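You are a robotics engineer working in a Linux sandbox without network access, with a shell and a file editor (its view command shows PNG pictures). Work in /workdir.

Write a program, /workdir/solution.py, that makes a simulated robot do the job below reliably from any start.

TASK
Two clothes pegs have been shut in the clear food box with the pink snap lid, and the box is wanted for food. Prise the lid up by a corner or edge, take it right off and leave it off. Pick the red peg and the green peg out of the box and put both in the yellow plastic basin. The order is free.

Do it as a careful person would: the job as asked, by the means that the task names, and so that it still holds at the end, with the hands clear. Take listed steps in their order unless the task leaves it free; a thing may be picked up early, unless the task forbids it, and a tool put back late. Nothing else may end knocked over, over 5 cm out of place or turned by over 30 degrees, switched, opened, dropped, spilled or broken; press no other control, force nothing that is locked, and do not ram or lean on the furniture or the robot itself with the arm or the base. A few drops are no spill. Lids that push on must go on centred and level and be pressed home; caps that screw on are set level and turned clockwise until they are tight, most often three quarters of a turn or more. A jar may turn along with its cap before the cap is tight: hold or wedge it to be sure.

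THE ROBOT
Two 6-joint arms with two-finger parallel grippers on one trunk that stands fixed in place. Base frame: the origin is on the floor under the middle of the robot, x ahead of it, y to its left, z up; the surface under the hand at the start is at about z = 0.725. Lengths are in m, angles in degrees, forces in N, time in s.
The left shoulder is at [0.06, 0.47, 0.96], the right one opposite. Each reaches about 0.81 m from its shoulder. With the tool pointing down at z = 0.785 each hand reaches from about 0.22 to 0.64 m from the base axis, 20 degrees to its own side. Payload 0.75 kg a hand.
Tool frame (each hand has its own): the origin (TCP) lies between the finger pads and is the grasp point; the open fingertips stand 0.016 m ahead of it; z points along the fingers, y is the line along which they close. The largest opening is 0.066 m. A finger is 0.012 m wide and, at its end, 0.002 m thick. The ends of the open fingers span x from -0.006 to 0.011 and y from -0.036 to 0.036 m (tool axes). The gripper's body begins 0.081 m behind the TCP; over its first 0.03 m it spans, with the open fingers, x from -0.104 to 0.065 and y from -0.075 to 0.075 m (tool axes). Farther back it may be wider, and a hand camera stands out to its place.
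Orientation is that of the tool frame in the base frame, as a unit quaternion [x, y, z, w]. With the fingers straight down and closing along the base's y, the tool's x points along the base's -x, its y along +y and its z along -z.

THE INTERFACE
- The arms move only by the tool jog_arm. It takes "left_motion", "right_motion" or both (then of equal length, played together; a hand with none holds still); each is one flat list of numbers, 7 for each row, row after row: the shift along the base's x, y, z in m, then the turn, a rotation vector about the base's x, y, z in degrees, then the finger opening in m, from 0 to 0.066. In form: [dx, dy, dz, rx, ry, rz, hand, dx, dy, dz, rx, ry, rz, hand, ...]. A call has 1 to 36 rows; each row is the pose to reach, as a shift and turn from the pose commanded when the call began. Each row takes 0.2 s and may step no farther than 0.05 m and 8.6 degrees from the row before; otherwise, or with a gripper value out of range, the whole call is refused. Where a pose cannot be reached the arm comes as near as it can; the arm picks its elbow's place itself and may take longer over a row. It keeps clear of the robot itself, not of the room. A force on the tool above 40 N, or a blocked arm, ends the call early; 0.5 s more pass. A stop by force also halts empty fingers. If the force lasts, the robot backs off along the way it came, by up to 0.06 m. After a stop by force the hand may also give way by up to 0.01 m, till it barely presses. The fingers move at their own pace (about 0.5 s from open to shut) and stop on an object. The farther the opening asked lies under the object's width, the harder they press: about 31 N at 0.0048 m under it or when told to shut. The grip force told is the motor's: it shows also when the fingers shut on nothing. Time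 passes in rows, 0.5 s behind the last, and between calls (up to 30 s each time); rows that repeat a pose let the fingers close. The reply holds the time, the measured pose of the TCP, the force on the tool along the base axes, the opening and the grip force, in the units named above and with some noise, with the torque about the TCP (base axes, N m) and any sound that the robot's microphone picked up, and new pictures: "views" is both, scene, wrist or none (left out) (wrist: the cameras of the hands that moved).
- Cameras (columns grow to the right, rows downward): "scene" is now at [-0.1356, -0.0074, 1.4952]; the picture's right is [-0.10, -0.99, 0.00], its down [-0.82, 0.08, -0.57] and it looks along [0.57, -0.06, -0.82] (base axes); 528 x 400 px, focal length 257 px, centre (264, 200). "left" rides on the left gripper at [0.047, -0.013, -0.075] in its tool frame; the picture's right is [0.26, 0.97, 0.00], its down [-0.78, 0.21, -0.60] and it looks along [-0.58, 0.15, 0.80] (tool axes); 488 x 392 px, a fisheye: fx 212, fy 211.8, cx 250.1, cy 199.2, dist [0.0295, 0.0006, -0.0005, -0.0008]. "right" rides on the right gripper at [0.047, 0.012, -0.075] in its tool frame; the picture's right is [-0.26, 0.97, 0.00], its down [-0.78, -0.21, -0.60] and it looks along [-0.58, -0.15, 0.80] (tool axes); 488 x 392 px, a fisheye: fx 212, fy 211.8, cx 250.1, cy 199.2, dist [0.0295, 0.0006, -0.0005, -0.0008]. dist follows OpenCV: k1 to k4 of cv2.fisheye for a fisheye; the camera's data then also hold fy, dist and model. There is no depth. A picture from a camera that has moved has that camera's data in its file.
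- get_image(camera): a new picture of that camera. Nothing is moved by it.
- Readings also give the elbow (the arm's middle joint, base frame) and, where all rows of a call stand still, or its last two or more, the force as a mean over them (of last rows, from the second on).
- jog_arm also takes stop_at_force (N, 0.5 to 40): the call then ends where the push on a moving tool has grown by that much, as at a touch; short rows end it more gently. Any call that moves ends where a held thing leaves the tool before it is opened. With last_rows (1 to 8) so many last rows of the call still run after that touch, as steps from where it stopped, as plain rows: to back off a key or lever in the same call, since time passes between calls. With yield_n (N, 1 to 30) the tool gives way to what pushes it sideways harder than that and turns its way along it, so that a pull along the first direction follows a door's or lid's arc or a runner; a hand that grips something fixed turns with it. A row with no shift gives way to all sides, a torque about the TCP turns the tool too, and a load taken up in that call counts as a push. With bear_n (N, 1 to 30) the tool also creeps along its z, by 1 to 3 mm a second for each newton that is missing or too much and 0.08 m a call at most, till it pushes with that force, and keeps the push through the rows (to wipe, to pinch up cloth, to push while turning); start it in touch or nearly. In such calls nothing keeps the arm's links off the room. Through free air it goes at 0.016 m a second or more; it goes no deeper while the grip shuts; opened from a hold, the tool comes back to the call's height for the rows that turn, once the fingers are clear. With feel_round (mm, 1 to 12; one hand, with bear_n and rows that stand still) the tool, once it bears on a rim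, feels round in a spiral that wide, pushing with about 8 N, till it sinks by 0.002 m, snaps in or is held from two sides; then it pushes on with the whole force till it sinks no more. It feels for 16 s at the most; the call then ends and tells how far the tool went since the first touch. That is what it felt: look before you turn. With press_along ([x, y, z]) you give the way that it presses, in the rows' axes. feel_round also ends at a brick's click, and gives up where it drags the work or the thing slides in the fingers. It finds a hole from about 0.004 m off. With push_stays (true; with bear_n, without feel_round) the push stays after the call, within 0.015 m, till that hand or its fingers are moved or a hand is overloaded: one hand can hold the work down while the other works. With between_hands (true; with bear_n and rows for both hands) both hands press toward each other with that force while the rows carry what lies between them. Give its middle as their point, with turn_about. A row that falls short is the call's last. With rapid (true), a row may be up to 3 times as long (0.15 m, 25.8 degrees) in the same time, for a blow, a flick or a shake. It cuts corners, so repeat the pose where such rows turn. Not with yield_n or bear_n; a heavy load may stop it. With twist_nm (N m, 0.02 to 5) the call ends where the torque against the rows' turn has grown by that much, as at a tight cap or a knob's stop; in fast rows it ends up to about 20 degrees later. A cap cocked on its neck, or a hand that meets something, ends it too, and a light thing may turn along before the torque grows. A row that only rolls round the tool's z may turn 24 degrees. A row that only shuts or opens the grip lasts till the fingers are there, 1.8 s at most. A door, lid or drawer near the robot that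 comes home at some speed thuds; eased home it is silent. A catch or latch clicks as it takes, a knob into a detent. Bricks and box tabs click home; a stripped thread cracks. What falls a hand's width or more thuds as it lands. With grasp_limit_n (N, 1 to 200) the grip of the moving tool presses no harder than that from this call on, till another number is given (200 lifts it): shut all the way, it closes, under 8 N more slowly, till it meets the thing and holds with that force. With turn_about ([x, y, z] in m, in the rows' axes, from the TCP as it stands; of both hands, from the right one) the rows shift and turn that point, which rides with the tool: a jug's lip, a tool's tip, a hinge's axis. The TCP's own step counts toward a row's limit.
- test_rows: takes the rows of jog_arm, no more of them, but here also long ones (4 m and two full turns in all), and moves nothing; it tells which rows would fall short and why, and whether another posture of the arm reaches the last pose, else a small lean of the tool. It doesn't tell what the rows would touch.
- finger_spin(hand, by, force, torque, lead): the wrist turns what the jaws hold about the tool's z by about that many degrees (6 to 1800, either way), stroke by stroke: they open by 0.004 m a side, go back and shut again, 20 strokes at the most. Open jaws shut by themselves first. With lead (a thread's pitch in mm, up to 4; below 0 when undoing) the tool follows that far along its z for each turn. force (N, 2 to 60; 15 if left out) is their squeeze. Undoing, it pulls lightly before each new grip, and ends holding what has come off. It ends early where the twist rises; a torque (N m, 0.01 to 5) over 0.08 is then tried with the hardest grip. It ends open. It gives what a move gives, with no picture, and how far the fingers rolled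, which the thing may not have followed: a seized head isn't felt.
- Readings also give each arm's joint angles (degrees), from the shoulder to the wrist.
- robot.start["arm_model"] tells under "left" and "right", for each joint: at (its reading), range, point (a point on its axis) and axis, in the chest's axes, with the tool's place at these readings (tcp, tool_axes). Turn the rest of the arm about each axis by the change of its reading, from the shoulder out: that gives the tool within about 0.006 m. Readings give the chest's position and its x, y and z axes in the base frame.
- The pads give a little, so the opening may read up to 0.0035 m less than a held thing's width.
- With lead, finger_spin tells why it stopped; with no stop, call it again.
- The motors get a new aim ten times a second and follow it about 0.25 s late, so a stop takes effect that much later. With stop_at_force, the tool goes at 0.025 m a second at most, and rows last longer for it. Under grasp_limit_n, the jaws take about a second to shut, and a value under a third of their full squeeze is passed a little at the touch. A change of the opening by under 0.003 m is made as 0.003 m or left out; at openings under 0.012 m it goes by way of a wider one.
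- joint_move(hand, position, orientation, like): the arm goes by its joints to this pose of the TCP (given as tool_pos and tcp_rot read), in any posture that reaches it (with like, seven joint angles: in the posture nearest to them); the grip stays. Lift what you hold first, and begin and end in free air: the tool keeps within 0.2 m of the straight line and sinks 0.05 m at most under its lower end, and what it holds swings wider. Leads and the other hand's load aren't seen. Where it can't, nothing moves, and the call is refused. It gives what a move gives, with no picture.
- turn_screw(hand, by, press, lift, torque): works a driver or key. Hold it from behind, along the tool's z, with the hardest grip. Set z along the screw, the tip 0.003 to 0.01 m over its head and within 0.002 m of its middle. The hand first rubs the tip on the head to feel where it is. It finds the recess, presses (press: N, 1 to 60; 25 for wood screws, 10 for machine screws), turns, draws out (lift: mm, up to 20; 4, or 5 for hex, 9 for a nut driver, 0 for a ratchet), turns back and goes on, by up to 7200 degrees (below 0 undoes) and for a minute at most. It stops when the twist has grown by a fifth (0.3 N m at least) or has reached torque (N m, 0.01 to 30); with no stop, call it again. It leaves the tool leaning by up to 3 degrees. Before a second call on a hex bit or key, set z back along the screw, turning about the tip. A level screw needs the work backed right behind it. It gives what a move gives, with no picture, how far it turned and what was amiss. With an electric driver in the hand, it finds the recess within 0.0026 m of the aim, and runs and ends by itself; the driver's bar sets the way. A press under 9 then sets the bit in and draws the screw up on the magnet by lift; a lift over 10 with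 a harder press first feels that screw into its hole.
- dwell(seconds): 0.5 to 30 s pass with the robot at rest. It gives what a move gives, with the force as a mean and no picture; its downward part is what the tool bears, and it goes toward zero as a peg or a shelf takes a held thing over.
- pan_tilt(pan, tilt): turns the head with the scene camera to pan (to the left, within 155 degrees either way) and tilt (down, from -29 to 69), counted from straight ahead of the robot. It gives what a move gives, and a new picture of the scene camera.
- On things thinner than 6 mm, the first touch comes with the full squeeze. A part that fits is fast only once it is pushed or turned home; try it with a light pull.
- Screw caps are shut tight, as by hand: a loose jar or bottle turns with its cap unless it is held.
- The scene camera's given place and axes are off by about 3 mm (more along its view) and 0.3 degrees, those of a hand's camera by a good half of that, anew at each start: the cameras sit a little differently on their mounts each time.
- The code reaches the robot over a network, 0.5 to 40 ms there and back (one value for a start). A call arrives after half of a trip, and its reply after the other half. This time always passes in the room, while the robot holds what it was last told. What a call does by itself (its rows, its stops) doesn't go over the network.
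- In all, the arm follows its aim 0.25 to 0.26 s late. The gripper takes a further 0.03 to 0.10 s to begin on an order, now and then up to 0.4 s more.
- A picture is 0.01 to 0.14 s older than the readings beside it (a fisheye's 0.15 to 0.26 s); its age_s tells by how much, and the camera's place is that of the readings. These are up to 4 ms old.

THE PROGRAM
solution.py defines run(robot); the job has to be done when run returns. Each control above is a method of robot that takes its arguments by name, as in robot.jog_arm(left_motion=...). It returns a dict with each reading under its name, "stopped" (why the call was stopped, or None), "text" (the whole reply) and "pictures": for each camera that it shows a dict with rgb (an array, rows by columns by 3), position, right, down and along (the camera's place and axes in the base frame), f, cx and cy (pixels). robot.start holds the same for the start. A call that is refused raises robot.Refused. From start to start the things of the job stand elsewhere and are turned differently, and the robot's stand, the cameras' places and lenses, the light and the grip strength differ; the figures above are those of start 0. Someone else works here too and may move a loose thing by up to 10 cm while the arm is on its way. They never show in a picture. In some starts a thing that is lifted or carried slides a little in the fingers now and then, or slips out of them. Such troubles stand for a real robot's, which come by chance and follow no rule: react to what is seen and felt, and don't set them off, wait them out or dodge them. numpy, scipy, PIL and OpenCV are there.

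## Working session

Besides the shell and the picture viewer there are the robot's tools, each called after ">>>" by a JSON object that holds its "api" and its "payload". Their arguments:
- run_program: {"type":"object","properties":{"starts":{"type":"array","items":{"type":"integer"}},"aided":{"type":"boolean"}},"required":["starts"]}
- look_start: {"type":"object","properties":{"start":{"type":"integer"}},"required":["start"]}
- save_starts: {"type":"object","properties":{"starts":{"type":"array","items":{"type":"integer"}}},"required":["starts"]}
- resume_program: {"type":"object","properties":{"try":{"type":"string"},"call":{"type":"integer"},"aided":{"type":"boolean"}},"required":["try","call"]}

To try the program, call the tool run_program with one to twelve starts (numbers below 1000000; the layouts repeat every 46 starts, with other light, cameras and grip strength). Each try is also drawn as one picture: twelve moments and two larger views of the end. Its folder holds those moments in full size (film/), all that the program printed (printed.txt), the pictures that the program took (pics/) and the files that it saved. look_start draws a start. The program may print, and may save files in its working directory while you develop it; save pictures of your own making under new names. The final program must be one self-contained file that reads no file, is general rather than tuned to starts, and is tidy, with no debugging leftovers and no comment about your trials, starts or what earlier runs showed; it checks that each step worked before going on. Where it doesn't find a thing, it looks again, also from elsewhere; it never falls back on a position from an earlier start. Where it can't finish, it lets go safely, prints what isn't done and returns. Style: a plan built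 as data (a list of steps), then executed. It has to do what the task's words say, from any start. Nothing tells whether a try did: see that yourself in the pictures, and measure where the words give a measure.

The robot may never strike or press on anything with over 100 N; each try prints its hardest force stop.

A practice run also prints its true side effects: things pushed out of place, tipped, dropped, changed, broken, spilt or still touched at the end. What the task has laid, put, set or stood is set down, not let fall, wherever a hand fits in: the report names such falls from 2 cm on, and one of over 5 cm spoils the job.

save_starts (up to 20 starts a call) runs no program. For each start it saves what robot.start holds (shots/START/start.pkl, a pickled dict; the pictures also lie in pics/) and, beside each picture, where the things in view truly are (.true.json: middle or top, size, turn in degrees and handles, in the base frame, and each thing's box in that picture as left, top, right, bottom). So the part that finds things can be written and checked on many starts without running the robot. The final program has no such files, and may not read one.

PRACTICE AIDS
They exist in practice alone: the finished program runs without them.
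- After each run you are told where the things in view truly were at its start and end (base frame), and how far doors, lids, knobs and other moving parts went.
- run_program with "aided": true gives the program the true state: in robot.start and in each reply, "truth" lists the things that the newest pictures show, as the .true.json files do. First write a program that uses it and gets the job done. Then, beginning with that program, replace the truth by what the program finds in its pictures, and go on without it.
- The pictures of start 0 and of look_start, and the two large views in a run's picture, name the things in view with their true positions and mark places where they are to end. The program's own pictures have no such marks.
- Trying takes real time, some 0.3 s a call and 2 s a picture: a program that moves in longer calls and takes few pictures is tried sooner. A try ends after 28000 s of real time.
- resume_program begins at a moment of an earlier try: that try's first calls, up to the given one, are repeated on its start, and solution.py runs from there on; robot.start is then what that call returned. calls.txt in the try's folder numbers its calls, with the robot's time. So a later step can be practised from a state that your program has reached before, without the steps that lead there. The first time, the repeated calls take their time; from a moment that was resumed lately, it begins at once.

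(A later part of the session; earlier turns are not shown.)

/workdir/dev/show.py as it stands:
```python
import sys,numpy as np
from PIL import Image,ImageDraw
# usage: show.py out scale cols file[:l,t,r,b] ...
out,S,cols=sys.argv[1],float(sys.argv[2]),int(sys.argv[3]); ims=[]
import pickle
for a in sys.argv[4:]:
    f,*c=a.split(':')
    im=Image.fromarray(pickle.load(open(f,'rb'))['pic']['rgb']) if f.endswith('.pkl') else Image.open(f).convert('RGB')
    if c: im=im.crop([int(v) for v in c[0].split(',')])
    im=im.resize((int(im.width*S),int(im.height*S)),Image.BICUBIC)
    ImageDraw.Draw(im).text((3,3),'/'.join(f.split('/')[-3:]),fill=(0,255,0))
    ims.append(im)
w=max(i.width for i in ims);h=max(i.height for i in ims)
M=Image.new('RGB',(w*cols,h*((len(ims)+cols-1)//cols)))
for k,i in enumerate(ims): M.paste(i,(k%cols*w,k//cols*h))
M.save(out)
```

>>> {"api": "run_program", "payload": {"starts": [0,6], "aided": true}}

```text
start 0: the program ran to its end; ended at 53 s after 50 calls; force stops 0; side effects: none; picture: runs/020_start0/film.png
truly, at the start (base frame, m): food box middle [0.45, 0.02, 0.789], turned 90.0 degrees; plastic basin middle [0.364, -0.228, 0.751], turned -159.0 degrees; lid middle [0.45, 0.02, 0.816], turned 90.0 degrees; round chopping board middle [0.47, 0.02, 0.742], turned 90.0 degrees; clothes peg middle [0.651, 0.214, 0.73], turned 90.0 degrees; clothes peg jaw middle [0.651, 0.225, 0.73], turned to -0.0 degrees (shut 0.0, open 26.0)
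truly, at the end (base frame, m): food box middle [0.373, 0.022, 0.789], turned 105.0 degrees; plastic basin middle [0.364, -0.228, 0.751], turned -159.0 degrees; tea cup middle [0.552, -0.719, 0.781], turned 90.0 degrees; tea cup middle [0.558, -0.795, 0.781], turned 90.0 degrees; tea tray middle [0.665, -0.65, 0.742], turned 87.0 degrees; tea cup middle [0.623, -0.798, 0.781], turned 90.0 degrees
truly, parts that move: clothes peg jaw turns from 0 (shut) to 26 (open) degrees: -0 at the start, -0 to -0 on the way, -0 at the end
-1, 30, 0] -> [461, 128, 791] F [7, -4, -5] 0.0403 q   
[37.1] slide<leave_end_wall l [2, -1, 9] -> [460, 130, 792] F [8, -5, -11] 0.0403 q   
[38.2] leave_end_wall<prise_lid l [-13, 26, 92] -> [452, 153, 889] F [9, -5, -10] 0.0403 q   
[39.8] travel<park r [0, 0, 153] -> [453, -77, 926] F [-2, -1, -9] 0.0 q   
[41.6] park<prise_lid r JM -> [320, -570, 967] F [13, -4, 0] 0.0 q [-21, -12, 118, 0, 75, -22]  
[42.4] travel<park r [-3, 0, 7] -> [317, -571, 974] F [14, -5, 0] 0.0 q   
prise the lid up: the lid did not pop
[43.3] travel<park l [0, 0, 54] -> [450, 155, 939] F [-1, 1, -10] 0.0403 q   
[46.5] park<head_views l JM -> [315, 568, 963] F [1, 0, -9] 0.0403 q [-21, -12, 119, 0, 75, -21]  
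[47.2] travel<park l [1, 2, 11] -> [315, 571, 974] F [1, 1, -8] 0.0403 q   
  PIC #9 scene box [373, 22, 789] 105 0 | peg [360, 13, 769] 104 0 | basin [364, -228, 751] -159 0
   FIND #9 basin ([357, -230, 780], [-3.3, -6.8, 0.7], 'moved', [-143, -230, 4]) 0.1
   FIND #9 lid ([373, 21, 818], [-1.3, -2.0, 14.0], 'moved', [-127, 21, 2]) 0.0
prise the lid up: the left arm does not reach there
  PIC #10 scene box [373, 22, 789] 105 0 | peg [360, 13, 769] 104 0 | basin [364, -228, 751] -159 0
   FIND #10 basin ([358, -230, 781], [-10.7, 4.7, 176.3], 'moved', [-142, -230, 5]) 0.1
   FIND #10 lid ([373, 21, 818], [-1.1, -2.0, 14.1], 'moved', [-127, 21, 2]) 0.0
prise the lid up: the left arm does not reach there
  PIC #11 scene box [373, 22, 789] 105 0 | peg [360, 13, 769] 104 0 | basin [364, -228, 751] -159 0
   FIND #11 basin ([358, -229, 781], [-10.5, 5.1, 179.3], 'moved', [-142, -229, 5]) 0.1
   FIND #11 lid ([373, 21, 818], [-1.1, -2.1, 14.1], 'moved', [-127, 21, 2]) 0.1
prise the lid up: the left arm does not reach there
  PIC #12 scene box [373, 22, 789] 105 0 | peg [360, 13, 769] 104 0 | basin [364, -228, 751] -159 0
   FIND #12 basin ([358, -229, 781], [-10.7, 4.6, 174.4], 'moved', [-142, -229, 5]) 0.1
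   FIND #12 lid ([373, 21, 818], [-1.1, -2.0, 14.2], 'moved', [-127, 21, 2]) 0.1
prise the lid up: the left arm does not reach there
  PIC #13 scene box [373, 22, 789] 105 0 | peg [360, 13, 769] 104 0 | basin [364, -228, 751] -159 0
   FIND #13 basin ([358, -229, 781], [-10.7, 4.8, 177.1], 'moved', [-142, -229, 5]) 0.1
   FIND #13 lid ([373, 21, 818], [-1.3, -2.1, 13.7], 'moved', [-127, 21, 2]) 0.1
prise the lid up: the left arm does not reach there
Not done: prise the lid up; take the lid off; put the green peg in the basin; put the red peg in the basin; clear the hands

start 6: the program ran to its end; ended at 281 s after 254 calls; force stops 0; side effects: peg was dropped, not set down; clothes peg was let fall 8 cm into its place; picture: runs/020_start6/film.png
truly, at the start (base frame, m): food box middle [0.45, 0.191, 0.789], turned 90.0 degrees; plastic basin middle [0.591, -0.131, 0.751], turned -66.0 degrees; lid middle [0.45, 0.191, 0.816], turned 90.0 degrees; round chopping board middle [0.47, 0.191, 0.742], turned 90.0 degrees; clothes peg jaw middle [0.651, 0.396, 0.73], turned to -0.0 degrees (shut 0.0, open 26.0); clothes peg middle [0.651, 0.385, 0.73], turned 90.0 degrees
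truly, at the end (base frame, m): food box middle [0.448, 0.188, 0.789], turned 95.0 degrees; clothes peg middle [0.454, 0.151, 0.769], turned 152.0 degrees; plastic basin middle [0.591, -0.131, 0.751], turned -66.0 degrees; clothes peg middle [0.598, -0.144, 0.734], turned 72.0 degrees; clothes peg jaw middle [0.444, 0.156, 0.769], turned to -0.0 degrees (shut 0.0, open 26.0); round chopping board middle [0.47, 0.191, 0.742], turned 90.0 degrees; lid middle [0.41, 0.449, 0.73], turned 85.0 degrees; tea cup middle [0.552, -0.619, 0.781], turned 90.0 degrees; tea cup middle [0.558, -0.695, 0.781], turned 90.0 degrees; clothes peg jaw middle [0.602, -0.134, 0.734], turned to -0.0 degrees (shut 0.0, open 26.0); tea cup middle [0.623, -0.698, 0.781], turned 90.0 degrees; tea tray middle [0.665, -0.55, 0.742], turned 87.0 degrees; teapot lid middle [0.718, -0.666, 0.888], turned -120.0 degrees
truly, parts that move: clothes peg jaw turns from 0 (shut) to 26 (open) degrees: -0 at the start, -0 to -0 on the way, -0 at the end; clothes peg jaw turns from 0 (shut) to 26 (open) degrees: -0 at the start, -0 to -0 on the way, -0 at the end; clothes peg jaw turns from 0 (shut) to 26 (open) degrees: -0 at the start, -0 to -0 on the way, -0 at the end; clothes peg jaw turns from 0 (shut) to 26 (open) degrees: -0 at the start, -0 to -0 on the way, -0 at the end; clothes peg jaw turns from 0 (shut) to 26 (open) degrees: -0 at the start, -0 to -0 on the way, -0 at the end; clothes peg jaw turns from 0 (shut) to 26 (open) degrees: -0 at the start, -0 to -0 on the way, -0 at the end; clothes peg jaw turns from 0 (shut) to 26 (open) degrees: -0 at the start, -0 to -0 on the way, -0 at the end; clothes peg jaw turns from 0 (shut) to 26 (open) degrees: -0 at the start, -0 to -0 on the way, -0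 at the end
 -> [450, 158, 839] F [5, -3, 5] 0.0242 q   
[262.8] look<pick_peg l [0, 0, 0] -> [450, 158, 838] F [4, -2, 5] 0.0242 q   
  PIC #45 left box [448, 188, 789] 95 0 | peg [454, 151, 769] 152 0 | basin [591, -131, 751] -66 0 | peg [598, -144, 734] 72 180 | lid [410, 449, 730] 85 0
   FIND #45 red peg None 0.4
put the red peg in the basin: the left hand does not see the red peg where it was
[264.6] regroup<<module> l [0, 0, 50] -> [446, 161, 865] F [-2, 1, -8] 0.0242 q   
[265.6] regroup<<module> l [4, -3, 23] -> [451, 157, 888] F [-2, 2, -9] 0.0242 q   
[266.5] travel<park l [0, 0, 42] -> [453, 155, 930] F [-2, 1, -9] 0.0242 q   
[268.9] park<head_views l JM -> [318, 569, 967] F [12, 3, 4] 0.0242 q [-21, -12, 118, 0, 76, -20]  
[269.6] travel<park l [-1, 1, 7] -> [316, 571, 973] F [13, 4, 3] 0.0242 q   
  PIC #46 scene box [448, 188, 789] 95 0 | peg [454, 151, 769] 152 0 | basin [591, -131, 751] -66 0 | peg [598, -144, 734] 72 180 | lid [410, 449, 730] 85 0
   FIND #46 basin ([585, -127, 778], [-5.4, 0.2, 172.1], 'moved', [85, -127, 2]) 0.1
  PIC #47 scene box [448, 188, 789] 95 0 | peg [454, 151, 769] 152 0 | basin [591, -131, 751] -66 0 | peg [598, -144, 734] 72 180 | lid [410, 449, 730] 85 0
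  PIC #48 scene box [448, 188, 789] 95 0 | peg [454, 151, 769] 152 0 | basin [591, -131, 751] -66 0 | peg [598, -144, 734] 72 180 | lid [410, 449, 730] 85 0
[275.8] pick_peg<move_peg l JM -> [468, 177, 923] F [-16, 12, -2] 0.0242 q [35, 32, 66, 0, 83, 92]  
[276.8] travel<pick_peg l [2, -3, -63] -> [473, 172, 864] F [4, -2, 5] 0.0242 q   
[277.7] look<pick_peg l [0, 0, 0] -> [473, 172, 863] F [0, 1, 4] 0.0242 q   
  PIC #49 left box [448, 188, 789] 95 0 | peg [454, 151, 769] 152 0 | basin [591, -131, 751] -66 0 | peg [598, -144, 734] 72 180 | peg [651, 385, 730] 90 0 | lid [410, 449, 730] 85 0
   FIND #49 red peg ([448, 153, 762], [1.1, 0.8, 66.5], 'moved', [-23, -22, 12]) 0.5
   FIND #49 green peg None 0.0
[279.4] pick_peg<move_peg l [-23, -14, -26] -> [451, 157, 839] F [3, -2, 6] 0.0242 q   
[280.2] pick_peg<move_peg l [0, 1, -2] -> [450, 158, 835] F [-3, 2, 3] 0.0242 q   
[281.1] look<pick_peg l [0, 0, 0] -> [449, 158, 835] F [-2, 1, 4] 0.0242 q   
  PIC #50 left box [448, 188, 789] 95 0 | peg [454, 151, 769] 152 0 | basin [591, -131, 751] -66 0 | peg [598, -144, 734] 72 180 | lid [410, 449, 730] 85 0
   FIND #50 red peg None 0.3
put the red peg in the basin: the left hand does not see the red peg where it was
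Not done: put the red peg in the basin; clear the hands
```

```bash
cd /workdir; head -62 runs/020_start0/printed.txt | cut -c1-170
```

```text
[2.0] park<head_views l JM -> [317, 570, 967] F [14, 4, 4] 0.066 q [-21, -12, 118, 0, 76, -21]  
[2.8] travel<park l [-1, 0, 7] -> [316, 570, 973] F [9, 5, -1] 0.066 q   
[4.8] park<head_views r JM -> [318, -569, 967] F [13, -5, 4] 0.066 q [-21, -12, 118, 0, 76, -21]  
[5.5] travel<park r [-1, -1, 7] -> [317, -570, 973] F [14, -4, 3] 0.066 q   
  PIC #1 scene box [450, 20, 789] 90 0 | basin [364, -228, 751] -159 0
   FIND #1 basin ([358, -229, 781], [-10.6, 4.5, 174.4], 'moved', [-142, -229, 5]) 0.1
   FIND #1 lid ([450, 19, 818], [-0.0, -1.2, 0.3], 'moved', [-50, 19, 2]) 0.1
[10.0] prise_lid<<module> l JM -> [443, 152, 942] F [1, 1, 5] 0.066 q [24, 14, 126, 121, 45, -10]  
[11.4] travel<prise_lid l [-1, -1, -58] -> [442, 152, 882] F [3, -1, 6] 0.0072 q   
[13.4] prise_lid<<module> r JM -> [426, -108, 926] F [-12, -9, 2] 0.066 q [32, 16, 107, 64, 37, -92]  
[14.6] travel<prise_lid r [4, 4, -22] -> [433, -101, 910] F [1, -1, 6] 0.0 q   
[15.6] look<see_lid l [0, 0, 0] -> [442, 153, 881] F [-1, 0, 5] 0.0072 q   
  PIC #2 left box [450, 20, 789] 90 0 | basin [364, -228, 751] -159 0 | lid [450, 20, 816] 90 0
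   FIND #2 lid ([461, 22, 823], [-0.7, -2.0, 0.5], 'moved', [11, 3, 6]) 0.1
[16.6] look<see_lid r [0, 0, 0] -> [433, -101, 909] F [0, -3, 4] 0.0 q   
  PIC #3 right box [450, 20, 789] 90 0 | basin [364, -228, 751] -159 0 | lid [450, 20, 816] 90 0 | peg [651, 214, 730] 90 0
   FIND #3 lid ([455, 18, 817], [0.7, 1.6, -3.0], 'moved', [5, -1, 0]) 0.1
[17.6] prise_lid<<module> r [6, 7, -61] -> [437, -95, 848] F [-5, -5, 6] 0.0 q   
[18.5] look<see_lid r [0, 0, 0] -> [437, -95, 846] F [-6, -5, 5] 0.0 q   
  PIC #4 right box [450, 20, 789] 90 0 | peg [441, 14, 769] 90 0 | basin [364, -228, 751] -159 0 | lid [450, 20, 816] 90 0
   FIND #4 lid ([457, 18, 816], [0.6, 1.6, -3.3], 'moved', [2, 0, -2]) 0.0
[20.1] prise_lid<<module> r [14, 21, -61] -> [449, -76, 785] F [-11, -9, 7] 0.0 q   
[20.9] prise_lid<<module> r [1, 2, 1] -> [451, -73, 786] F [-7, -6, 7] 0.0 q   
[21.6] prise_lid<<module> r [0, 15, -1] -> [451, -59, 785] F [-11, -10, 6] 0.0 q   
[22.5] look<see_lid l [0, 0, 0] -> [441, 153, 880] F [0, 0, 4] 0.0072 q   
  PIC #5 left box [450, 20, 789] 90 0 | peg [441, 15, 769] 90 0 | basin [364, -228, 751] -159 0 | lid [450, 20, 816] 90 0
   FIND #5 lid ([461, 22, 824], [-1.0, -1.6, 0.5], 'moved', [0, 0, 0]) 0.1
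[24.3] touch_end_wall<prise_lid l [22, -28, -57] -> [461, 127, 823] F [-8, 5, 8] 0.0072 q   
[25.1] touch_end_wall<prise_lid l [3, -2, 0] -> [464, 124, 823] F [-8, 5, 8] 0.0072 q   
[26.0] look<see_lid l [0, 0, 0] -> [464, 124, 823] F [-8, 5, 9] 0.0072 q   
  PIC #6 left box [450, 21, 789] 90 0 | peg [441, 15, 769] 90 0 | basin [364, -228, 751] -159 0 | lid [450, 21, 816] 90 0
   FIND #6 lid ([461, 23, 821], [-0.8, -2.1, 1.1], 'moved', [-1, 1, -3]) 0.0
[27.1] touch_end_wall<prise_lid l [-1, -9, -22] -> [462, 116, 802] F [-7, 5, 9] 0.0072 q   
[28.0] look<see_lid l [0, 0, 0] -> [462, 115, 802] F [-6, 4, 8] 0.0072 q   
  PIC #7 left box [450, 21, 789] 90 0 | peg [441, 15, 769] 90 0 | basin [364, -228, 751] -159 0 | lid [450, 21, 816] 90 0
   FIND #7 lid ([460, 23, 820], [-0.8, -2.2, 1.3], 'moved', [0, 0, -1]) 0.0
[29.0] touch_end_wall<prise_lid l [0, -14, -2] -> [462, 101, 800] F [-9, 7, 8] 0.0072 q   
[29.9] look<see_lid l [0, 0, 0] -> [462, 101, 800] F [-8, 6, 8] 0.0072 q   
  PIC #8 left box [450, 21, 789] 90 0 | peg [441, 15, 769] 90 0 | basin [364, -228, 751] -159 0 | lid [450, 21, 816] 90 0
   FIND #8 lid ([460, 23, 820], [-0.8, -2.2, 1.4], 'moved', [0, 0, 0]) 0.1
[31.4] prise_lid<<module> l [-9, -21, 11] -> [452, 83, 804] F [-7, 4, 5] 0.0072 q   
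[31.4] prise_lid<<module> r [-11, 23, 14] -> [440, -40, 789] F [-8, -5, 2] 0.0 q   
[32.9] grip<prise_lid l [0, 0, 0] -> [452, 81, 804] F [-5, 5, 1] 0.0403 q   
[34.2] prise_lid<<module> l [9, 21, -11] -> [464, 97, 802] F [3, -3, 4] 0.0403 q   
[34.2] prise_lid<<module> r [11, -23, -14] -> [455, -55, 788] F [4, 2, 3] 0.0 q   
[34.9] slide<prise_lid r [-1, -20, 0] -> [451, -76, 774] F [10, 8, -6] 0.0 q   
[35.6] slide<prise_lid r [3, 2, 14] -> [451, -77, 780] F [14, 10, -10] 0.0 q   
[36.4] slide<leave_end_wall l [-1, 30, 0] -> [461, 128, 791] F [7, -4, -5] 0.0403 q   
[37.1] slide<leave_end_wall l [2, -1, 9] -> [460, 130, 792] F [8, -5, -11] 0.0403 q   
[38.2] leave_end_wall<prise_lid l [-13, 26, 92] -> [452, 153, 889] F [9, -5, -10] 0.0403 q   
[39.8] travel<park r [0, 0, 153] -> [453, -77, 926] F [-2, -1, -9] 0.0 q   
[41.6] park<prise_lid r JM -> [320, -570, 967] F [13, -4, 0] 0.0 q [-21, -12, 118, 0, 75, -22]  
[42.4] travel<park r [-3, 0, 7] -> [317, -571, 974] F [14, -5, 0] 0.0 q   
prise the lid up: the lid did not pop
[43.3] travel<park l [0, 0, 54] -> [450, 155, 939] F [-1, 1, -10] 0.0403 q   
[46.5] park<head_views l JM -> [315, 568, 963] F [1, 0, -9] 0.0403 q [-21, -12, 119, 0, 75, -21]  
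[47.2] travel<park l [1, 2, 11] -> [315, 571, 974] F [1, 1, -8] 0.0403 q   
  PIC #9 scene box [373, 22, 789] 105 0 | peg [360, 13, 769] 104 0 | basin [364, -228, 751] -159 0
   FIND #9 basin ([357, -230, 780], [-3.3, -6.8, 0.7], 'moved', [-143, -230, 4]) 0.1
   FIND #9 lid ([373, 21, 818], [-1.3, -2.0, 14.0], 'moved', [-127, 21, 2]) 0.0
prise the lid up: the left arm does not reach there
  PIC #10 scene box [373, 22, 789] 105 0 | peg [360, 13, 769] 104 0 | basin [364, -228, 751] -159 0
```

```bash
cd /workdir; grep -v "travel<\|park<\|look<" runs/020_start6/printed.txt | cut -c1-175 | head -190
```

```text
  PIC #1 scene box [450, 191, 789] 90 0 | basin [591, -131, 751] -66 0 | lid [450, 191, 816] 90 0
   FIND #1 basin ([586, -127, 778], [-5.0, 0.3, 175.7], 'moved', [86, -127, 2]) 0.1
   FIND #1 lid ([447, 193, 817], [0.8, -0.9, 0.3], 'moved', [-53, 193, 1]) 0.0
[9.4] prise_lid<<module> l JM -> [440, 327, 942] F [3, 2, 6] 0.066 q [-8, 10, 132, 93, 65, -6]  
[12.4] prise_lid<<module> r JM -> [426, 66, 923] F [-12, -14, 2] 0.066 q [46, 38, 69, 47, 42, -67]  
  PIC #2 left box [450, 191, 789] 90 0 | basin [591, -131, 751] -66 0 | lid [450, 191, 816] 90 0
   FIND #2 lid ([461, 196, 825], [-3.2, 2.8, 3.4], 'moved', [14, 3, 8]) 0.1
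  PIC #3 right box [450, 191, 789] 90 0 | basin [591, -131, 751] -66 0 | lid [450, 191, 816] 90 0 | peg [651, 385, 730] 90 0
   FIND #3 lid ([457, 193, 821], [0.5, -3.2, -0.7], 'moved', [10, 0, 4]) 0.1
[16.8] prise_lid<<module> r [13, 8, -58] -> [438, 81, 845] F [-13, -13, 5] 0.0 q   
[17.5] prise_lid<<module> r [6, -1, 6] -> [445, 81, 849] F [-14, -13, 3] 0.0 q   
  PIC #4 right box [450, 191, 789] 90 0 | peg [441, 185, 769] 90 0 | basin [591, -131, 751] -66 0 | lid [450, 191, 816] 90 0 | peg [651, 385, 730] 90 0
   FIND #4 lid ([454, 193, 819], [0.6, -3.4, -0.9], 'moved', [-3, 0, -2]) 0.1
[20.1] prise_lid<<module> r [9, 20, -60] -> [455, 98, 792] F [-14, -16, 6] 0.0 q   
[20.9] prise_lid<<module> r [-1, 3, -3] -> [456, 101, 789] F [-15, -17, 6] 0.0 q   
[21.8] prise_lid<<module> r [-1, 16, -1] -> [455, 117, 788] F [-18, -19, 6] 0.0 q   
  PIC #5 left box [450, 192, 789] 90 0 | peg [441, 186, 769] 90 0 | basin [591, -131, 751] -66 0 | lid [450, 192, 816] 90 0 | peg [651, 385, 730] 90 0
   FIND #5 lid ([461, 196, 826], [-3.4, 2.8, 3.4], 'moved', [0, 1, 0]) 0.0
[24.6] touch_end_wall<prise_lid l [20, -25, -61] -> [455, 301, 820] F [-8, 1, 8] 0.0079 q   
[25.4] touch_end_wall<prise_lid l [3, -2, 0] -> [458, 299, 821] F [-9, 0, 7] 0.0079 q   
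  PIC #6 left box [450, 192, 789] 90 0 | peg [441, 186, 769] 90 0 | basin [591, -131, 751] -66 0 | lid [450, 192, 816] 90 0 | peg [651, 385, 730] 90 0
   FIND #6 lid ([464, 200, 824], [-2.8, 3.4, 3.9], 'moved', [3, 4, -2]) 0.1
[27.4] touch_end_wall<prise_lid l [2, -7, -21] -> [460, 292, 800] F [-9, 1, 8] 0.0079 q   
  PIC #7 left box [450, 192, 789] 90 0 | peg [441, 186, 769] 90 0 | basin [591, -131, 751] -66 0 | lid [450, 192, 816] 90 0 | peg [651, 385, 730] 90 0
   FIND #7 lid ([465, 201, 823], [-2.6, 3.4, 3.9], 'moved', [1, 1, -1]) 0.0
[29.4] touch_end_wall<prise_lid l [2, -13, -1] -> [462, 279, 801] F [-7, 2, 7] 0.0079 q   
  PIC #8 left box [450, 192, 789] 90 0 | peg [441, 186, 769] 90 0 | basin [591, -131, 751] -66 0 | lid [450, 192, 816] 90 0 | peg [651, 385, 730] 90 0
   FIND #8 lid ([465, 201, 822], [-2.7, 3.4, 4.0], 'moved', [-1, 0, -1]) 0.1
[31.9] prise_lid<<module> l [-7, -17, 2] -> [465, 279, 800] F [-7, 17, 8] 0.0072 q   
[31.9] prise_lid<<module> r [-23, 23, 18] -> [453, 119, 789] F [-2, -20, 3] 0.0 q   
[33.4] grip<prise_lid l [0, 0, 0] -> [465, 279, 800] F [-7, 17, 7] 0.0396 q  pop 
[34.8] prise_lid<<module> l [7, 17, -2] -> [463, 278, 799] F [-5, -1, 7] 0.0403 q   
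[34.8] prise_lid<<module> r [23, -23, -18] -> [452, 119, 788] F [4, 6, 2] 0.0 q   
[35.5] slide<prise_lid r [0, -20, 0] -> [448, 96, 766] F [16, 18, -9] 0.0 q   
[36.3] slide<prise_lid r [4, 2, 21] -> [450, 96, 778] F [6, 8, -10] 0.0 q   
[37.0] slide<leave_end_wall l [-2, 30, -1] -> [464, 307, 799] F [2, 0, 5] 0.0403 q   
[38.2] leave_end_wall<prise_lid l [-11, 29, 84] -> [451, 336, 874] F [10, 1, -10] 0.0403 q   
[38.9] leave_end_wall<prise_lid l [1, 0, 9] -> [451, 337, 883] F [10, 2, -9] 0.0403 q   
  PIC #9 left box [444, 193, 789] 96 0 | peg [434, 186, 769] 99 0 | basin [591, -131, 751] -66 0 | lid [423, 187, 819] 108 6 | peg [651, 385, 730] 90 0
   FIND #9 lid ([436, 191, 833], [-2.2, -2.4, 21.4], 'moved', [-29, -9, 10]) 0.1
[46.6] remove_lid<<module> l [-48, -51, -52] -> [402, 285, 839] F [-2, 0, 7] 0.0322 q   
[47.3] remove_lid<<module> l [-3, -1, -7] -> [401, 284, 835] F [5, 1, 4] 0.0322 q   
[48.1] remove_lid<<module> l [-2, 0, -2] -> [400, 284, 832] F [5, 1, 4] 0.0322 q   
[49.6] remove_lid<<module> l [9, -26, 1] -> [404, 260, 832] F [-9, 2, 7] 0.0322 q   
[50.4] remove_lid<<module> l [5, -1, 2] -> [409, 258, 834] F [-8, 2, 8] 0.0324 q   
[51.9] grip<remove_lid l [0, 0, 0] -> [410, 257, 833] F [-7, 2, 5] 0.0086 q   
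[53.9] slide<remove_lid l [0, 0, 60] -> [411, 256, 885] F [9, 0, -12] 0.0084 q   
[56.6] lay_lid<remove_lid l [11, 264, 4] -> [415, 518, 892] F [-12, -9, 3] 0.0084 q   
[58.8] lay_lid<remove_lid l [1, 3, -90] -> [414, 522, 804] F [-9, -8, 7] 0.0084 q   
[59.5] lay_lid<remove_lid l [2, -1, -2] -> [415, 522, 801] F [-9, -6, 5] 0.0084 q   
[61.1] grip<lay_lid l [0, 0, 0] -> [415, 522, 801] F [-8, -4, 5] 0.0156 q   
[62.2] lay_lid<remove_lid l [0, -2, -17] -> [415, 521, 773] F [12, 8, -9] 0.0156 q   
[63.3] lay_lid<remove_lid l [0, -1, -7] -> [414, 521, 762] F [12, 8, -10] 0.0156 q   
[64.2] lay_lid<remove_lid l [1, -1, -8] -> [417, 521, 754] F [11, 7, -9] 0.0156 q   
[65.8] grip<lay_lid l [0, 0, 0] -> [416, 521, 754] F [11, 6, -9] 0.0254 q   
[67.1] slide<lay_lid l [0, 30, 6] -> [415, 547, 762] F [-7, -6, -2] 0.0254 q   
[70.8] pick_peg<move_peg l JM -> [432, 195, 924] F [-14, 10, -2] 0.0254 q [36, 24, 79, 0, 78, 57]  
  PIC #10 left box [448, 188, 789] 95 0 | peg [438, 181, 769] 98 0 | basin [591, -131, 751] -66 0 | peg [457, 204, 769] 94 0 | lid [410, 449, 730] 85 0 | peg [651, 385, 730] 9
   FIND #10 green peg ([455, 212, 755], [0.6, 0.2, 9.0], 'moved', [19, 21, -31]) 0.5
   FIND #10 red peg None 0.8
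[75.6] pick_peg<move_peg l [23, 24, -70] -> [460, 213, 828] F [-6, 4, 2] 0.0254 q   
[76.3] pick_peg<move_peg l [1, 0, 2] -> [460, 213, 827] F [-4, 1, 1] 0.0254 q   
  PIC #11 left box [448, 188, 789] 95 0 | peg [438, 181, 769] 98 0 | basin [591, -131, 751] -66 0 | peg [457, 204, 769] 94 0 | lid [410, 449, 730] 85 0 | peg [651, 385, 730] 9
   FIND #11 green peg ([457, 210, 764], [0.8, 0.7, 9.5], 'moved', [2, -2, 9]) 0.5
   FIND #11 red peg ([439, 184, 765], [-2.3, -0.5, 13.6], 'moved', [-18, -26, 1]) 0.5
[79.5] pick_peg<move_peg l [13, -1, -40] -> [469, 214, 789] F [-14, 8, 3] 0.0254 q   
[80.3] pick_peg<move_peg l [4, -1, -1] -> [473, 212, 786] F [-15, 8, 3] 0.0254 q   
  PIC #12 left box [448, 188, 789] 95 0 | peg [438, 181, 769] 98 0 | basin [591, -131, 751] -66 0 | peg [457, 204, 769] 94 0 | lid [410, 449, 730] 85 0 | peg [651, 385, 730] 9
   FIND #12 green peg ([457, 210, 766], [2.4, 1.0, 9.6], 'moved', [0, 0, 2]) 0.6
   FIND #12 red peg ([440, 184, 765], [-3.9, 0.1, 13.5], 'moved', [1, 0, -1]) 0.5
[83.2] pick_peg<move_peg l [-4, 0, -9] -> [474, 211, 783] F [4, -3, 5] 0.0254 q   
[84.0] pick_peg<move_peg l [-5, 1, -5] -> [470, 211, 777] F [-1, 1, 4] 0.0254 q   
[84.7] pick_peg<move_peg l [-1, 1, 1] -> [469, 211, 776] F [9, -6, 5] 0.0257 q   
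[85.5] pick_peg<move_peg l [0, 1, 2] -> [469, 211, 776] F [9, -5, 3] 0.0257 q   
[86.2] pick_peg<move_peg l [0, 0, 2] -> [469, 212, 776] F [9, -5, 1] 0.0257 q   
[87.0] sink<pick_peg l [0, 0, -5] -> [469, 211, 776] F [13, -8, 9] 0.0254 q   
[88.5] grip<pick_peg l [0, 0, 0] -> [467, 212, 773] F [3, -3, 3] 0.0091 q   
[90.3] pick_peg<move_peg l [0, 0, 85] -> [462, 217, 838] F [-3, 1, -9] 0.0091 q   
[91.2] pick_peg<move_peg l [5, -4, 20] -> [469, 214, 857] F [-2, 1, -8] 0.0091 q   
[93.8] carry<put_on_table l [-119, -213, 0] -> [354, -3, 875] F [-14, 22, -3] 0.0091 q   
[94.5] carry<put_on_table l [-4, 3, -17] -> [350, -2, 862] F [2, -6, 6] 0.0091 q   
[96.5] release<put_on_table l [0, 2, -105] -> [351, 1, 757] F [3, -6, 5] 0.0091 q   
[97.2] sink<release l [-1, -1, -5] -> [350, 1, 751] F [3, -5, 5] 0.0091 q   
[98.0] sink<release l [0, -1, -5] -> [350, 0, 746] F [2, -4, 5] 0.0091 q   
[98.8] sink<release l [0, 0, -5] -> [349, 1, 740] F [-2, 4, 6] 0.0091 q   
[99.5] sink<release l [1, -1, -5] -> [349, 1, 733] F [-11, 19, 5] 0.0091 q   
[100.3] sink<release l [1, -1, -5] -> [351, -1, 733] F [-12, 19, 11] 0.0091 q   
[101.8] grip<release l [0, 0, 0] -> [351, -1, 728] F [-6, 10, 5] 0.0211 q   
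[103.0] release<put_on_table l [0, 0, 20] -> [348, 3, 728] F [11, -17, -8] 0.0211 q   
[104.1] release<put_on_table l [1, -1, 90] -> [349, 1, 813] F [-2, 2, -7] 0.0211 q   
[111.0] pick_peg<move_peg r JM -> [351, -3, 923] F [-15, -25, -6] 0.0 q [58, 45, 43, 0, 93, 48]  
  PIC #13 right box [448, 188, 789] 95 0 | peg [454, 151, 769] 152 0 | basin [591, -131, 751] -66 0 | peg [322, -10, 730] 93 0 | lid [410, 449, 730] 85 0
   FIND #13 green peg ([322, 8, 732], [-0.0, 0.3, 4.6], 'moved', [-29, 8, -2]) 0.5
   FIND #13 red peg None 0.0
[115.0] pick_peg<move_peg r [-23, 8, -42] -> [328, 8, 807] F [2, 3, 5] 0.024 q   
  PIC #14 right box [448, 188, 789] 95 0 | peg [454, 151, 769] 152 0 | basin [591, -131, 751] -66 0 | peg [322, -10, 730] 93 0 | lid [410, 449, 730] 85 0
   FIND #14 green peg ([321, 7, 730], [-0.7, 0.2, 4.8], 'moved', [-1, -1, -2]) 0.3
   FIND #14 red peg None 0.0
[117.8] pick_peg<move_peg r [-1, 0, -54] -> [327, 8, 752] F [0, -1, 4] 0.024 q   
  PIC #15 right box [448, 188, 789] 95 0 | peg [454, 151, 769] 152 0 | basin [591, -131, 751] -66 0 | peg [322, -10, 730] 93 0 | lid [410, 449, 730] 85 0
   FIND #15 green peg ([319, 5, 729], [-2.9, -0.7, 4.8], 'moved', [-2, -2, -1]) 0.4
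   FIND #15 red peg None 0.0
[120.0] pick_peg<move_peg r [-1, -3, -10] -> [325, 6, 742] F [1, 2, 5] 0.024 q   
[120.7] pick_peg<move_peg r [0, -1, -2] -> [324, 3, 736] F [3, 7, 2] 0.024 q   
[121.5] pick_peg<move_peg r [2, 2, 5] -> [324, 2, 736] F [-9, -14, 1] 0.024 q   
[122.2] pick_peg<move_peg r [1, 3, 5] -> [325, 5, 739] F [-9, -14, 0] 0.024 q   
[123.0] sink<pick_peg r [0, 0, -5] -> [326, 6, 739] F [-3, -6, 4] 0.024 q   
[124.5] grip<pick_peg r [0, 0, 0] -> [327, 8, 738] F [4, 8, 1] 0.0 q   
[126.1] grip<pick_peg r [0, 0, 0] -> [327, 8, 738] F [-3, -5, 2] 0.024 q   
put the green peg in the basin: the fingers did not get the green peg
[127.5] regroup<<module> r [0, -1, 50] -> [322, 0, 765] F [-1, 3, -10] 0.024 q   
[128.4] regroup<<module> r [4, 6, 23] -> [327, 7, 787] F [0, 3, -8] 0.024 q   
  PIC #16 scene box [448, 188, 789] 95 0 | peg [454, 151, 769] 152 0 | basin [591, -131, 751] -66 0 | peg [322, -10, 730] 93 0 | lid [410, 449, 730] 85 0
   FIND #16 basin ([586, -127, 778], [-5.4, 0.7, 174.4], 'moved', [86, -127, 2]) 0.1
[136.7] pick_peg<move_peg r JM -> [319, 3, 924] F [-12, -23, -6] 0.024 q [61, 42, 49, 0, 90, 56]  
  PIC #17 right box [448, 188, 789] 95 0 | peg [454, 151, 769] 152 0 | basin [591, -131, 751] -66 0 | peg [322, -10, 730] 93 0 | lid [410, 449, 730] 85 0
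   FIND #17 green peg ([322, 8, 731], [-0.5, 0.2, 4.8], 'moved', [2, 4, 1]) 0.3
   FIND #17 red peg None 0.0
[140.3] pick_peg<move_peg r [8, 4, -37] -> [324, 6, 803] F [-11, -18, 3] 0.024 q   
[141.0] pick_peg<move_peg r [4, 3, 2] -> [328, 10, 805] F [-11, -18, 2] 0.024 q   
  PIC #18 right box [448, 188, 789] 95 0 | peg [454, 151, 769] 152 0 | basin [591, -131, 751] -66 0 | peg [322, -10, 730] 93 0 | lid [410, 449, 730] 85 0
   FIND #18 green peg ([321, 7, 730], [-0.5, -0.1, 4.8], 'moved', [-1, -2, -1]) 0.2
   FIND #18 red peg None 0.0
[143.6] pick_peg<move_peg r [-1, -3, -52] -> [328, 9, 756] F [1, 3, 5] 0.024 q   
[144.4] pick_peg<move_peg r [-1, -2, -3] -> [326, 5, 750] F [-12, -19, 3] 0.024 q   
[145.1] pick_peg<move_peg r [1, 2, 3] -> [327, 7, 749] F [4, 8, 2] 0.024 q   
[145.9] pick_peg<move_peg r [0, 0, 4] -> [327, 7, 749] F [1, 3, -2] 0.024 q   
[146.6] pick_peg<move_peg r [0, 0, 4] -> [325, 3, 745] F [10, 18, -4] 0.024 q   
  PIC #19 right box [448, 188, 789] 95 0 | peg [454, 151, 769] 152 0 | basin [591, -131, 751] -66 0 | peg [322, -10, 730] 93 0 | lid [410, 449, 730] 85 0
   FIND #19 green peg ([319, 4, 730], [-2.3, -0.6, 4.8], 'moved', [-2, -2, 0]) 0.7
   FIND #19 red peg None 0.0
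[149.1] pick_peg<move_peg r [0, 2, -4] -> [327, 6, 745] F [9, 15, -2] 0.024 q   
[149.8] pick_peg<move_peg r [-2, -1, -4] -> [325, 5, 740] F [9, 16, -3] 0.024 q   
[150.6] sink<pick_peg r [0, 0, -5] -> [326, 6, 740] F [6, 9, 0] 0.024 q   
[152.1] grip<pick_peg r [0, 0, 0] -> [326, 6, 740] F [-5, -11, 1] 0.0 q   
[153.7] grip<pick_peg r [0, 0, 0] -> [326, 6, 739] F [7, 11, -1] 0.024 q   
put the green peg in the basin: the fingers did not get the green peg
[155.0] regroup<<module> r [0, -1, 50] -> [323, 1, 772] F [0, 0, -8] 0.024 q   
[156.0] regroup<<module> r [2, 4, 17] -> [325, 6, 788] F [3, 6, -7] 0.024 q   
  PIC #20 scene box [448, 188, 789] 95 0 | peg [454, 151, 769] 152 0 | basin [591, -131, 751] -66 0 | peg [322, -10, 730] 93 0 | lid [410, 449, 730] 85 0
   FIND #20 basin ([586, -127, 778], [-5.3, 0.3, 172.6], 'moved', [86, -127, 2]) 0.1
[164.1] pick_peg<move_peg r JM -> [320, 1, 923] F [-12, -24, -6] 0.024 q [61, 41, 50, 0, 90, 56]  
  PIC #21 right box [448, 188, 789] 95 0 | peg [454, 151, 769] 152 0 | basin [591, -131, 751] -66 0 | peg [322, -10, 730] 93 0 | lid [410, 449, 730] 85 0
   FIND #21 green peg ([322, 9, 731], [-2.1, -0.4, 4.7], 'moved', [3, 4, 1]) 0.3
   FIND #21 red peg None 0.0
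[167.7] pick_peg<move_peg r [9, 3, -38] -> [324, 7, 803] F [-11, -19, 3] 0.024 q   
[168.4] pick_peg<move_peg r [4, 2, 3] -> [328, 9, 804] F [-10, -18, 3] 0.024 q   
  PIC #22 right box [448, 188, 789] 95 0 | peg [454, 151, 769] 152 0 | basin [591, -131, 751] -66 0 | peg [322, -10, 730] 93 0 | lid [410, 449, 730] 85 0
   FIND #22 green peg ([321, 7, 730], [-2.9, -0.2, 4.7], 'moved', [-1, -2, -1]) 0.4
   FIND #22 red peg None 0.0
[171.2] pick_peg<move_peg r [-2, -2, -51] -> [330, 10, 758] F [2, 4, 5] 0.024 q   
[171.9] pick_peg<move_peg r [-3, -2, -5] -> [328, 7, 753] F [3, 3, 5] 0.024 q   
  PIC #23 right box [448, 188, 789] 95 0 | peg [454, 151, 769] 152 0 | basin [591, -131, 751] -66 0 | peg [322, -10, 730] 93 0 | lid [410, 449, 730] 85 0
   FIND #23 green peg ([320, 4, 729], [-3.9, -0.6, 4.7], 'moved', [-1, -2, -1]) 0.3
   FIND #23 red peg None 0.0
[174.1] pick_peg<move_peg r [-2, -1, -12] -> [326, 5, 742] F [2, 3, 4] 0.024 q   
[174.8] pick_peg<move_peg r [-1, 0, -2] -> [326, 5, 739] F [1, 1, 6] 0.024 q   
[175.6] sink<pick_peg r [0, 0, -5] -> [324, 3, 733] F [-3, -6, 6] 0.024 q   
[176.3] sink<pick_peg r [1, 2, -5] -> [324, 3, 726] F [-6, -9, 7] 0.0238 q   
[177.1] sink<pick_peg r [1, 1, -5] -> [325, 5, 726] F [1, 2, 12] 0.0223 q   
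[178.6] grip<pick_peg r [0, 0, 0] -> [325, 6, 726] F [-6, -10, 10] 0.0139 q   
[180.4] pick_peg<move_peg r [0, -1, 85] -> [321, 0, 780] F [0, 1, -8] 0.0139 q   
[181.5] pick_peg<move_peg r [4, 5, 31] -> [325, 7, 810] F [0, 0, -9] 0.0139 q   
[182.5] slide<carry r [0, 0, 58] -> [327, 10, 867] F [2, 1, -8] 0.0139 q   
[185.4] carry<put_in_basin r [233, -157, 1] -> [566, -137, 893] F [-21, -15, -3] 0.0139 q   
[186.4] carry<put_in_basin r [-1, -6, -25] -> [565, -143, 872] F [-5, -3, 3] 0.0139 q   
  PIC #24 right box [448, 188, 789] 95 0 | peg [454, 151, 769] 152 0 | basin [591, -131, 751] -66 0 | peg [556, -146, 872] 32 10 | lid [410, 449, 730] 85 0
   FIND #24 basin ([586, -122, 797], [14.5, -92.4, 149.1], 'moved', [0, 5, 19]) 0.3
[189.1] put_in_basin<move_peg r [17, 55, -25] -> [581, -94, 854] F [-10, -8, 6] 0.0139 q   
[189.8] put_in_basin<move_peg r [1, 7, -8] -> [579, -95, 833] F [-1, -1, 1] 0.0139 q   
  PIC #25 right box [448, 188, 789] 95 0 | peg [454, 151, 769] 152 0 | basin [591, -131, 751] -66 0 | peg [563, -102, 826] 33 9 | lid [410, 449, 730] 85 0
   FIND #25 basin ([591, -111, 795], [-19.7, 93.6, -152.0], 'moved', [6, 11, -2]) 0.1
[191.7] release<put_in_basin r [14, 23, -28] -> [580, -92, 821] F [0, 0, -4] 0.0139 q   
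[192.5] release<put_in_basin r [13, 20, -24] -> [580, -90, 821] F [0, 0, -1] 0.0139 q   
[193.2] release<put_in_basin r [12, 18, -25] -> [581, -89, 821] F [1, -1, 0] 0.0139 q   
[194.0] sink<release r [16, 20, -5] -> [581, -89, 821] F [0, 0, 0] 0.0139 q   
[195.3] grip<release r [0, 0, 0] -> [581, -89, 821] F [0, 0, 1] 0.0209 q   
[196.4] release<put_in_basin r [-3, -2, 20] -> [580, -89, 835] F [3, 2, -2] 0.0209 q   
[197.6] release<put_in_basin r [-16, -10, 88] -> [563, -101, 897] F [3, 2, -7] 0.0209 q   
[198.3] release<put_in_basin r [0, 1, 27] -> [564, -101, 915] F [3, 3, -6] 0.0209 q   
  PIC #26 right box [448, 188, 789] 95 0 | peg [454, 151, 769] 152 0 | basin [591, -131, 751] -66 0 | peg [598, -144, 734] 72 180 | lid [410, 449, 730] 85 0
   FIND #26 green peg ([606, -126, 752], [0.1, 1.0, 164.3], 'moved', [25, -36, -74]) 0.4
   FIND #26 basin ([592, -117, 795], [-1.5, -4.2, 175.0], 'moved', [1, -6, -1]) 0.1
[205.3] pick_peg<move_peg l JM -> [438, 188, 923] F [-14, 11, -4] 0.0211 q [36, 26, 77, 0, 78, 50]  
  PIC #27 left box [448, 188, 789] 95 0 | peg [454, 151, 769] 152 0 | basin [591, -131, 751] -66 0 | peg [598, -144, 734] 72 180 | lid [410, 449, 730] 85 0
   FIND #27 red peg ([451, 153, 762], [-4.2, -2.2, 67.1], 'moved', [10, -31, -3]) 0.5
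   FIND #27 green peg None 0.0
[209.9] pick_peg<move_peg l [9, -23, -44] -> [450, 160, 831] F [-14, 11, 1] 0.0242 q   
[210.8] pick_peg<move_peg l [3, -2, 6] -> [453, 158, 834] F [-13, 10, -1] 0.0242 q   
  PIC #28 left box [448, 188, 789] 95 0 | peg [454, 151, 769] 152 0 | basin [591, -131, 751] -66 0 | peg [598, -144, 734] 72 180 | lid [410, 449, 730] 85 0
```

```bash
cd /workdir; ls runs/020_start0/film; python3 dev/show.py dev/o.png 1.0 4 runs/020_start0/p08.pkl runs/020_start0/film/0[5-8]*.png runs/020_start0/p09.pkl runs/020_start0/p04.pkl runs/020_start6/p09.pkl; python3 dev/show.py dev/o2.png 1.0 4 runs/020_start6/p{10,12,15,24,25,26,28,50}.pkl; sed -n 1,5p runs/020_start0/calls.txt | cut -c1-300
```

```text
00_0s.png
01_5s.png
02_13s.png
03_19s.png
04_24s.png
05_35s.png
06_42s.png
07_48s.png
08_49s.png
09_51s.png
10_53s.png
11_53s.png
1 2.0 s joint_move
2 2.8 s jog_arm
3 4.8 s joint_move
4 5.5 s jog_arm
5 6.7 s pan_tilt
```

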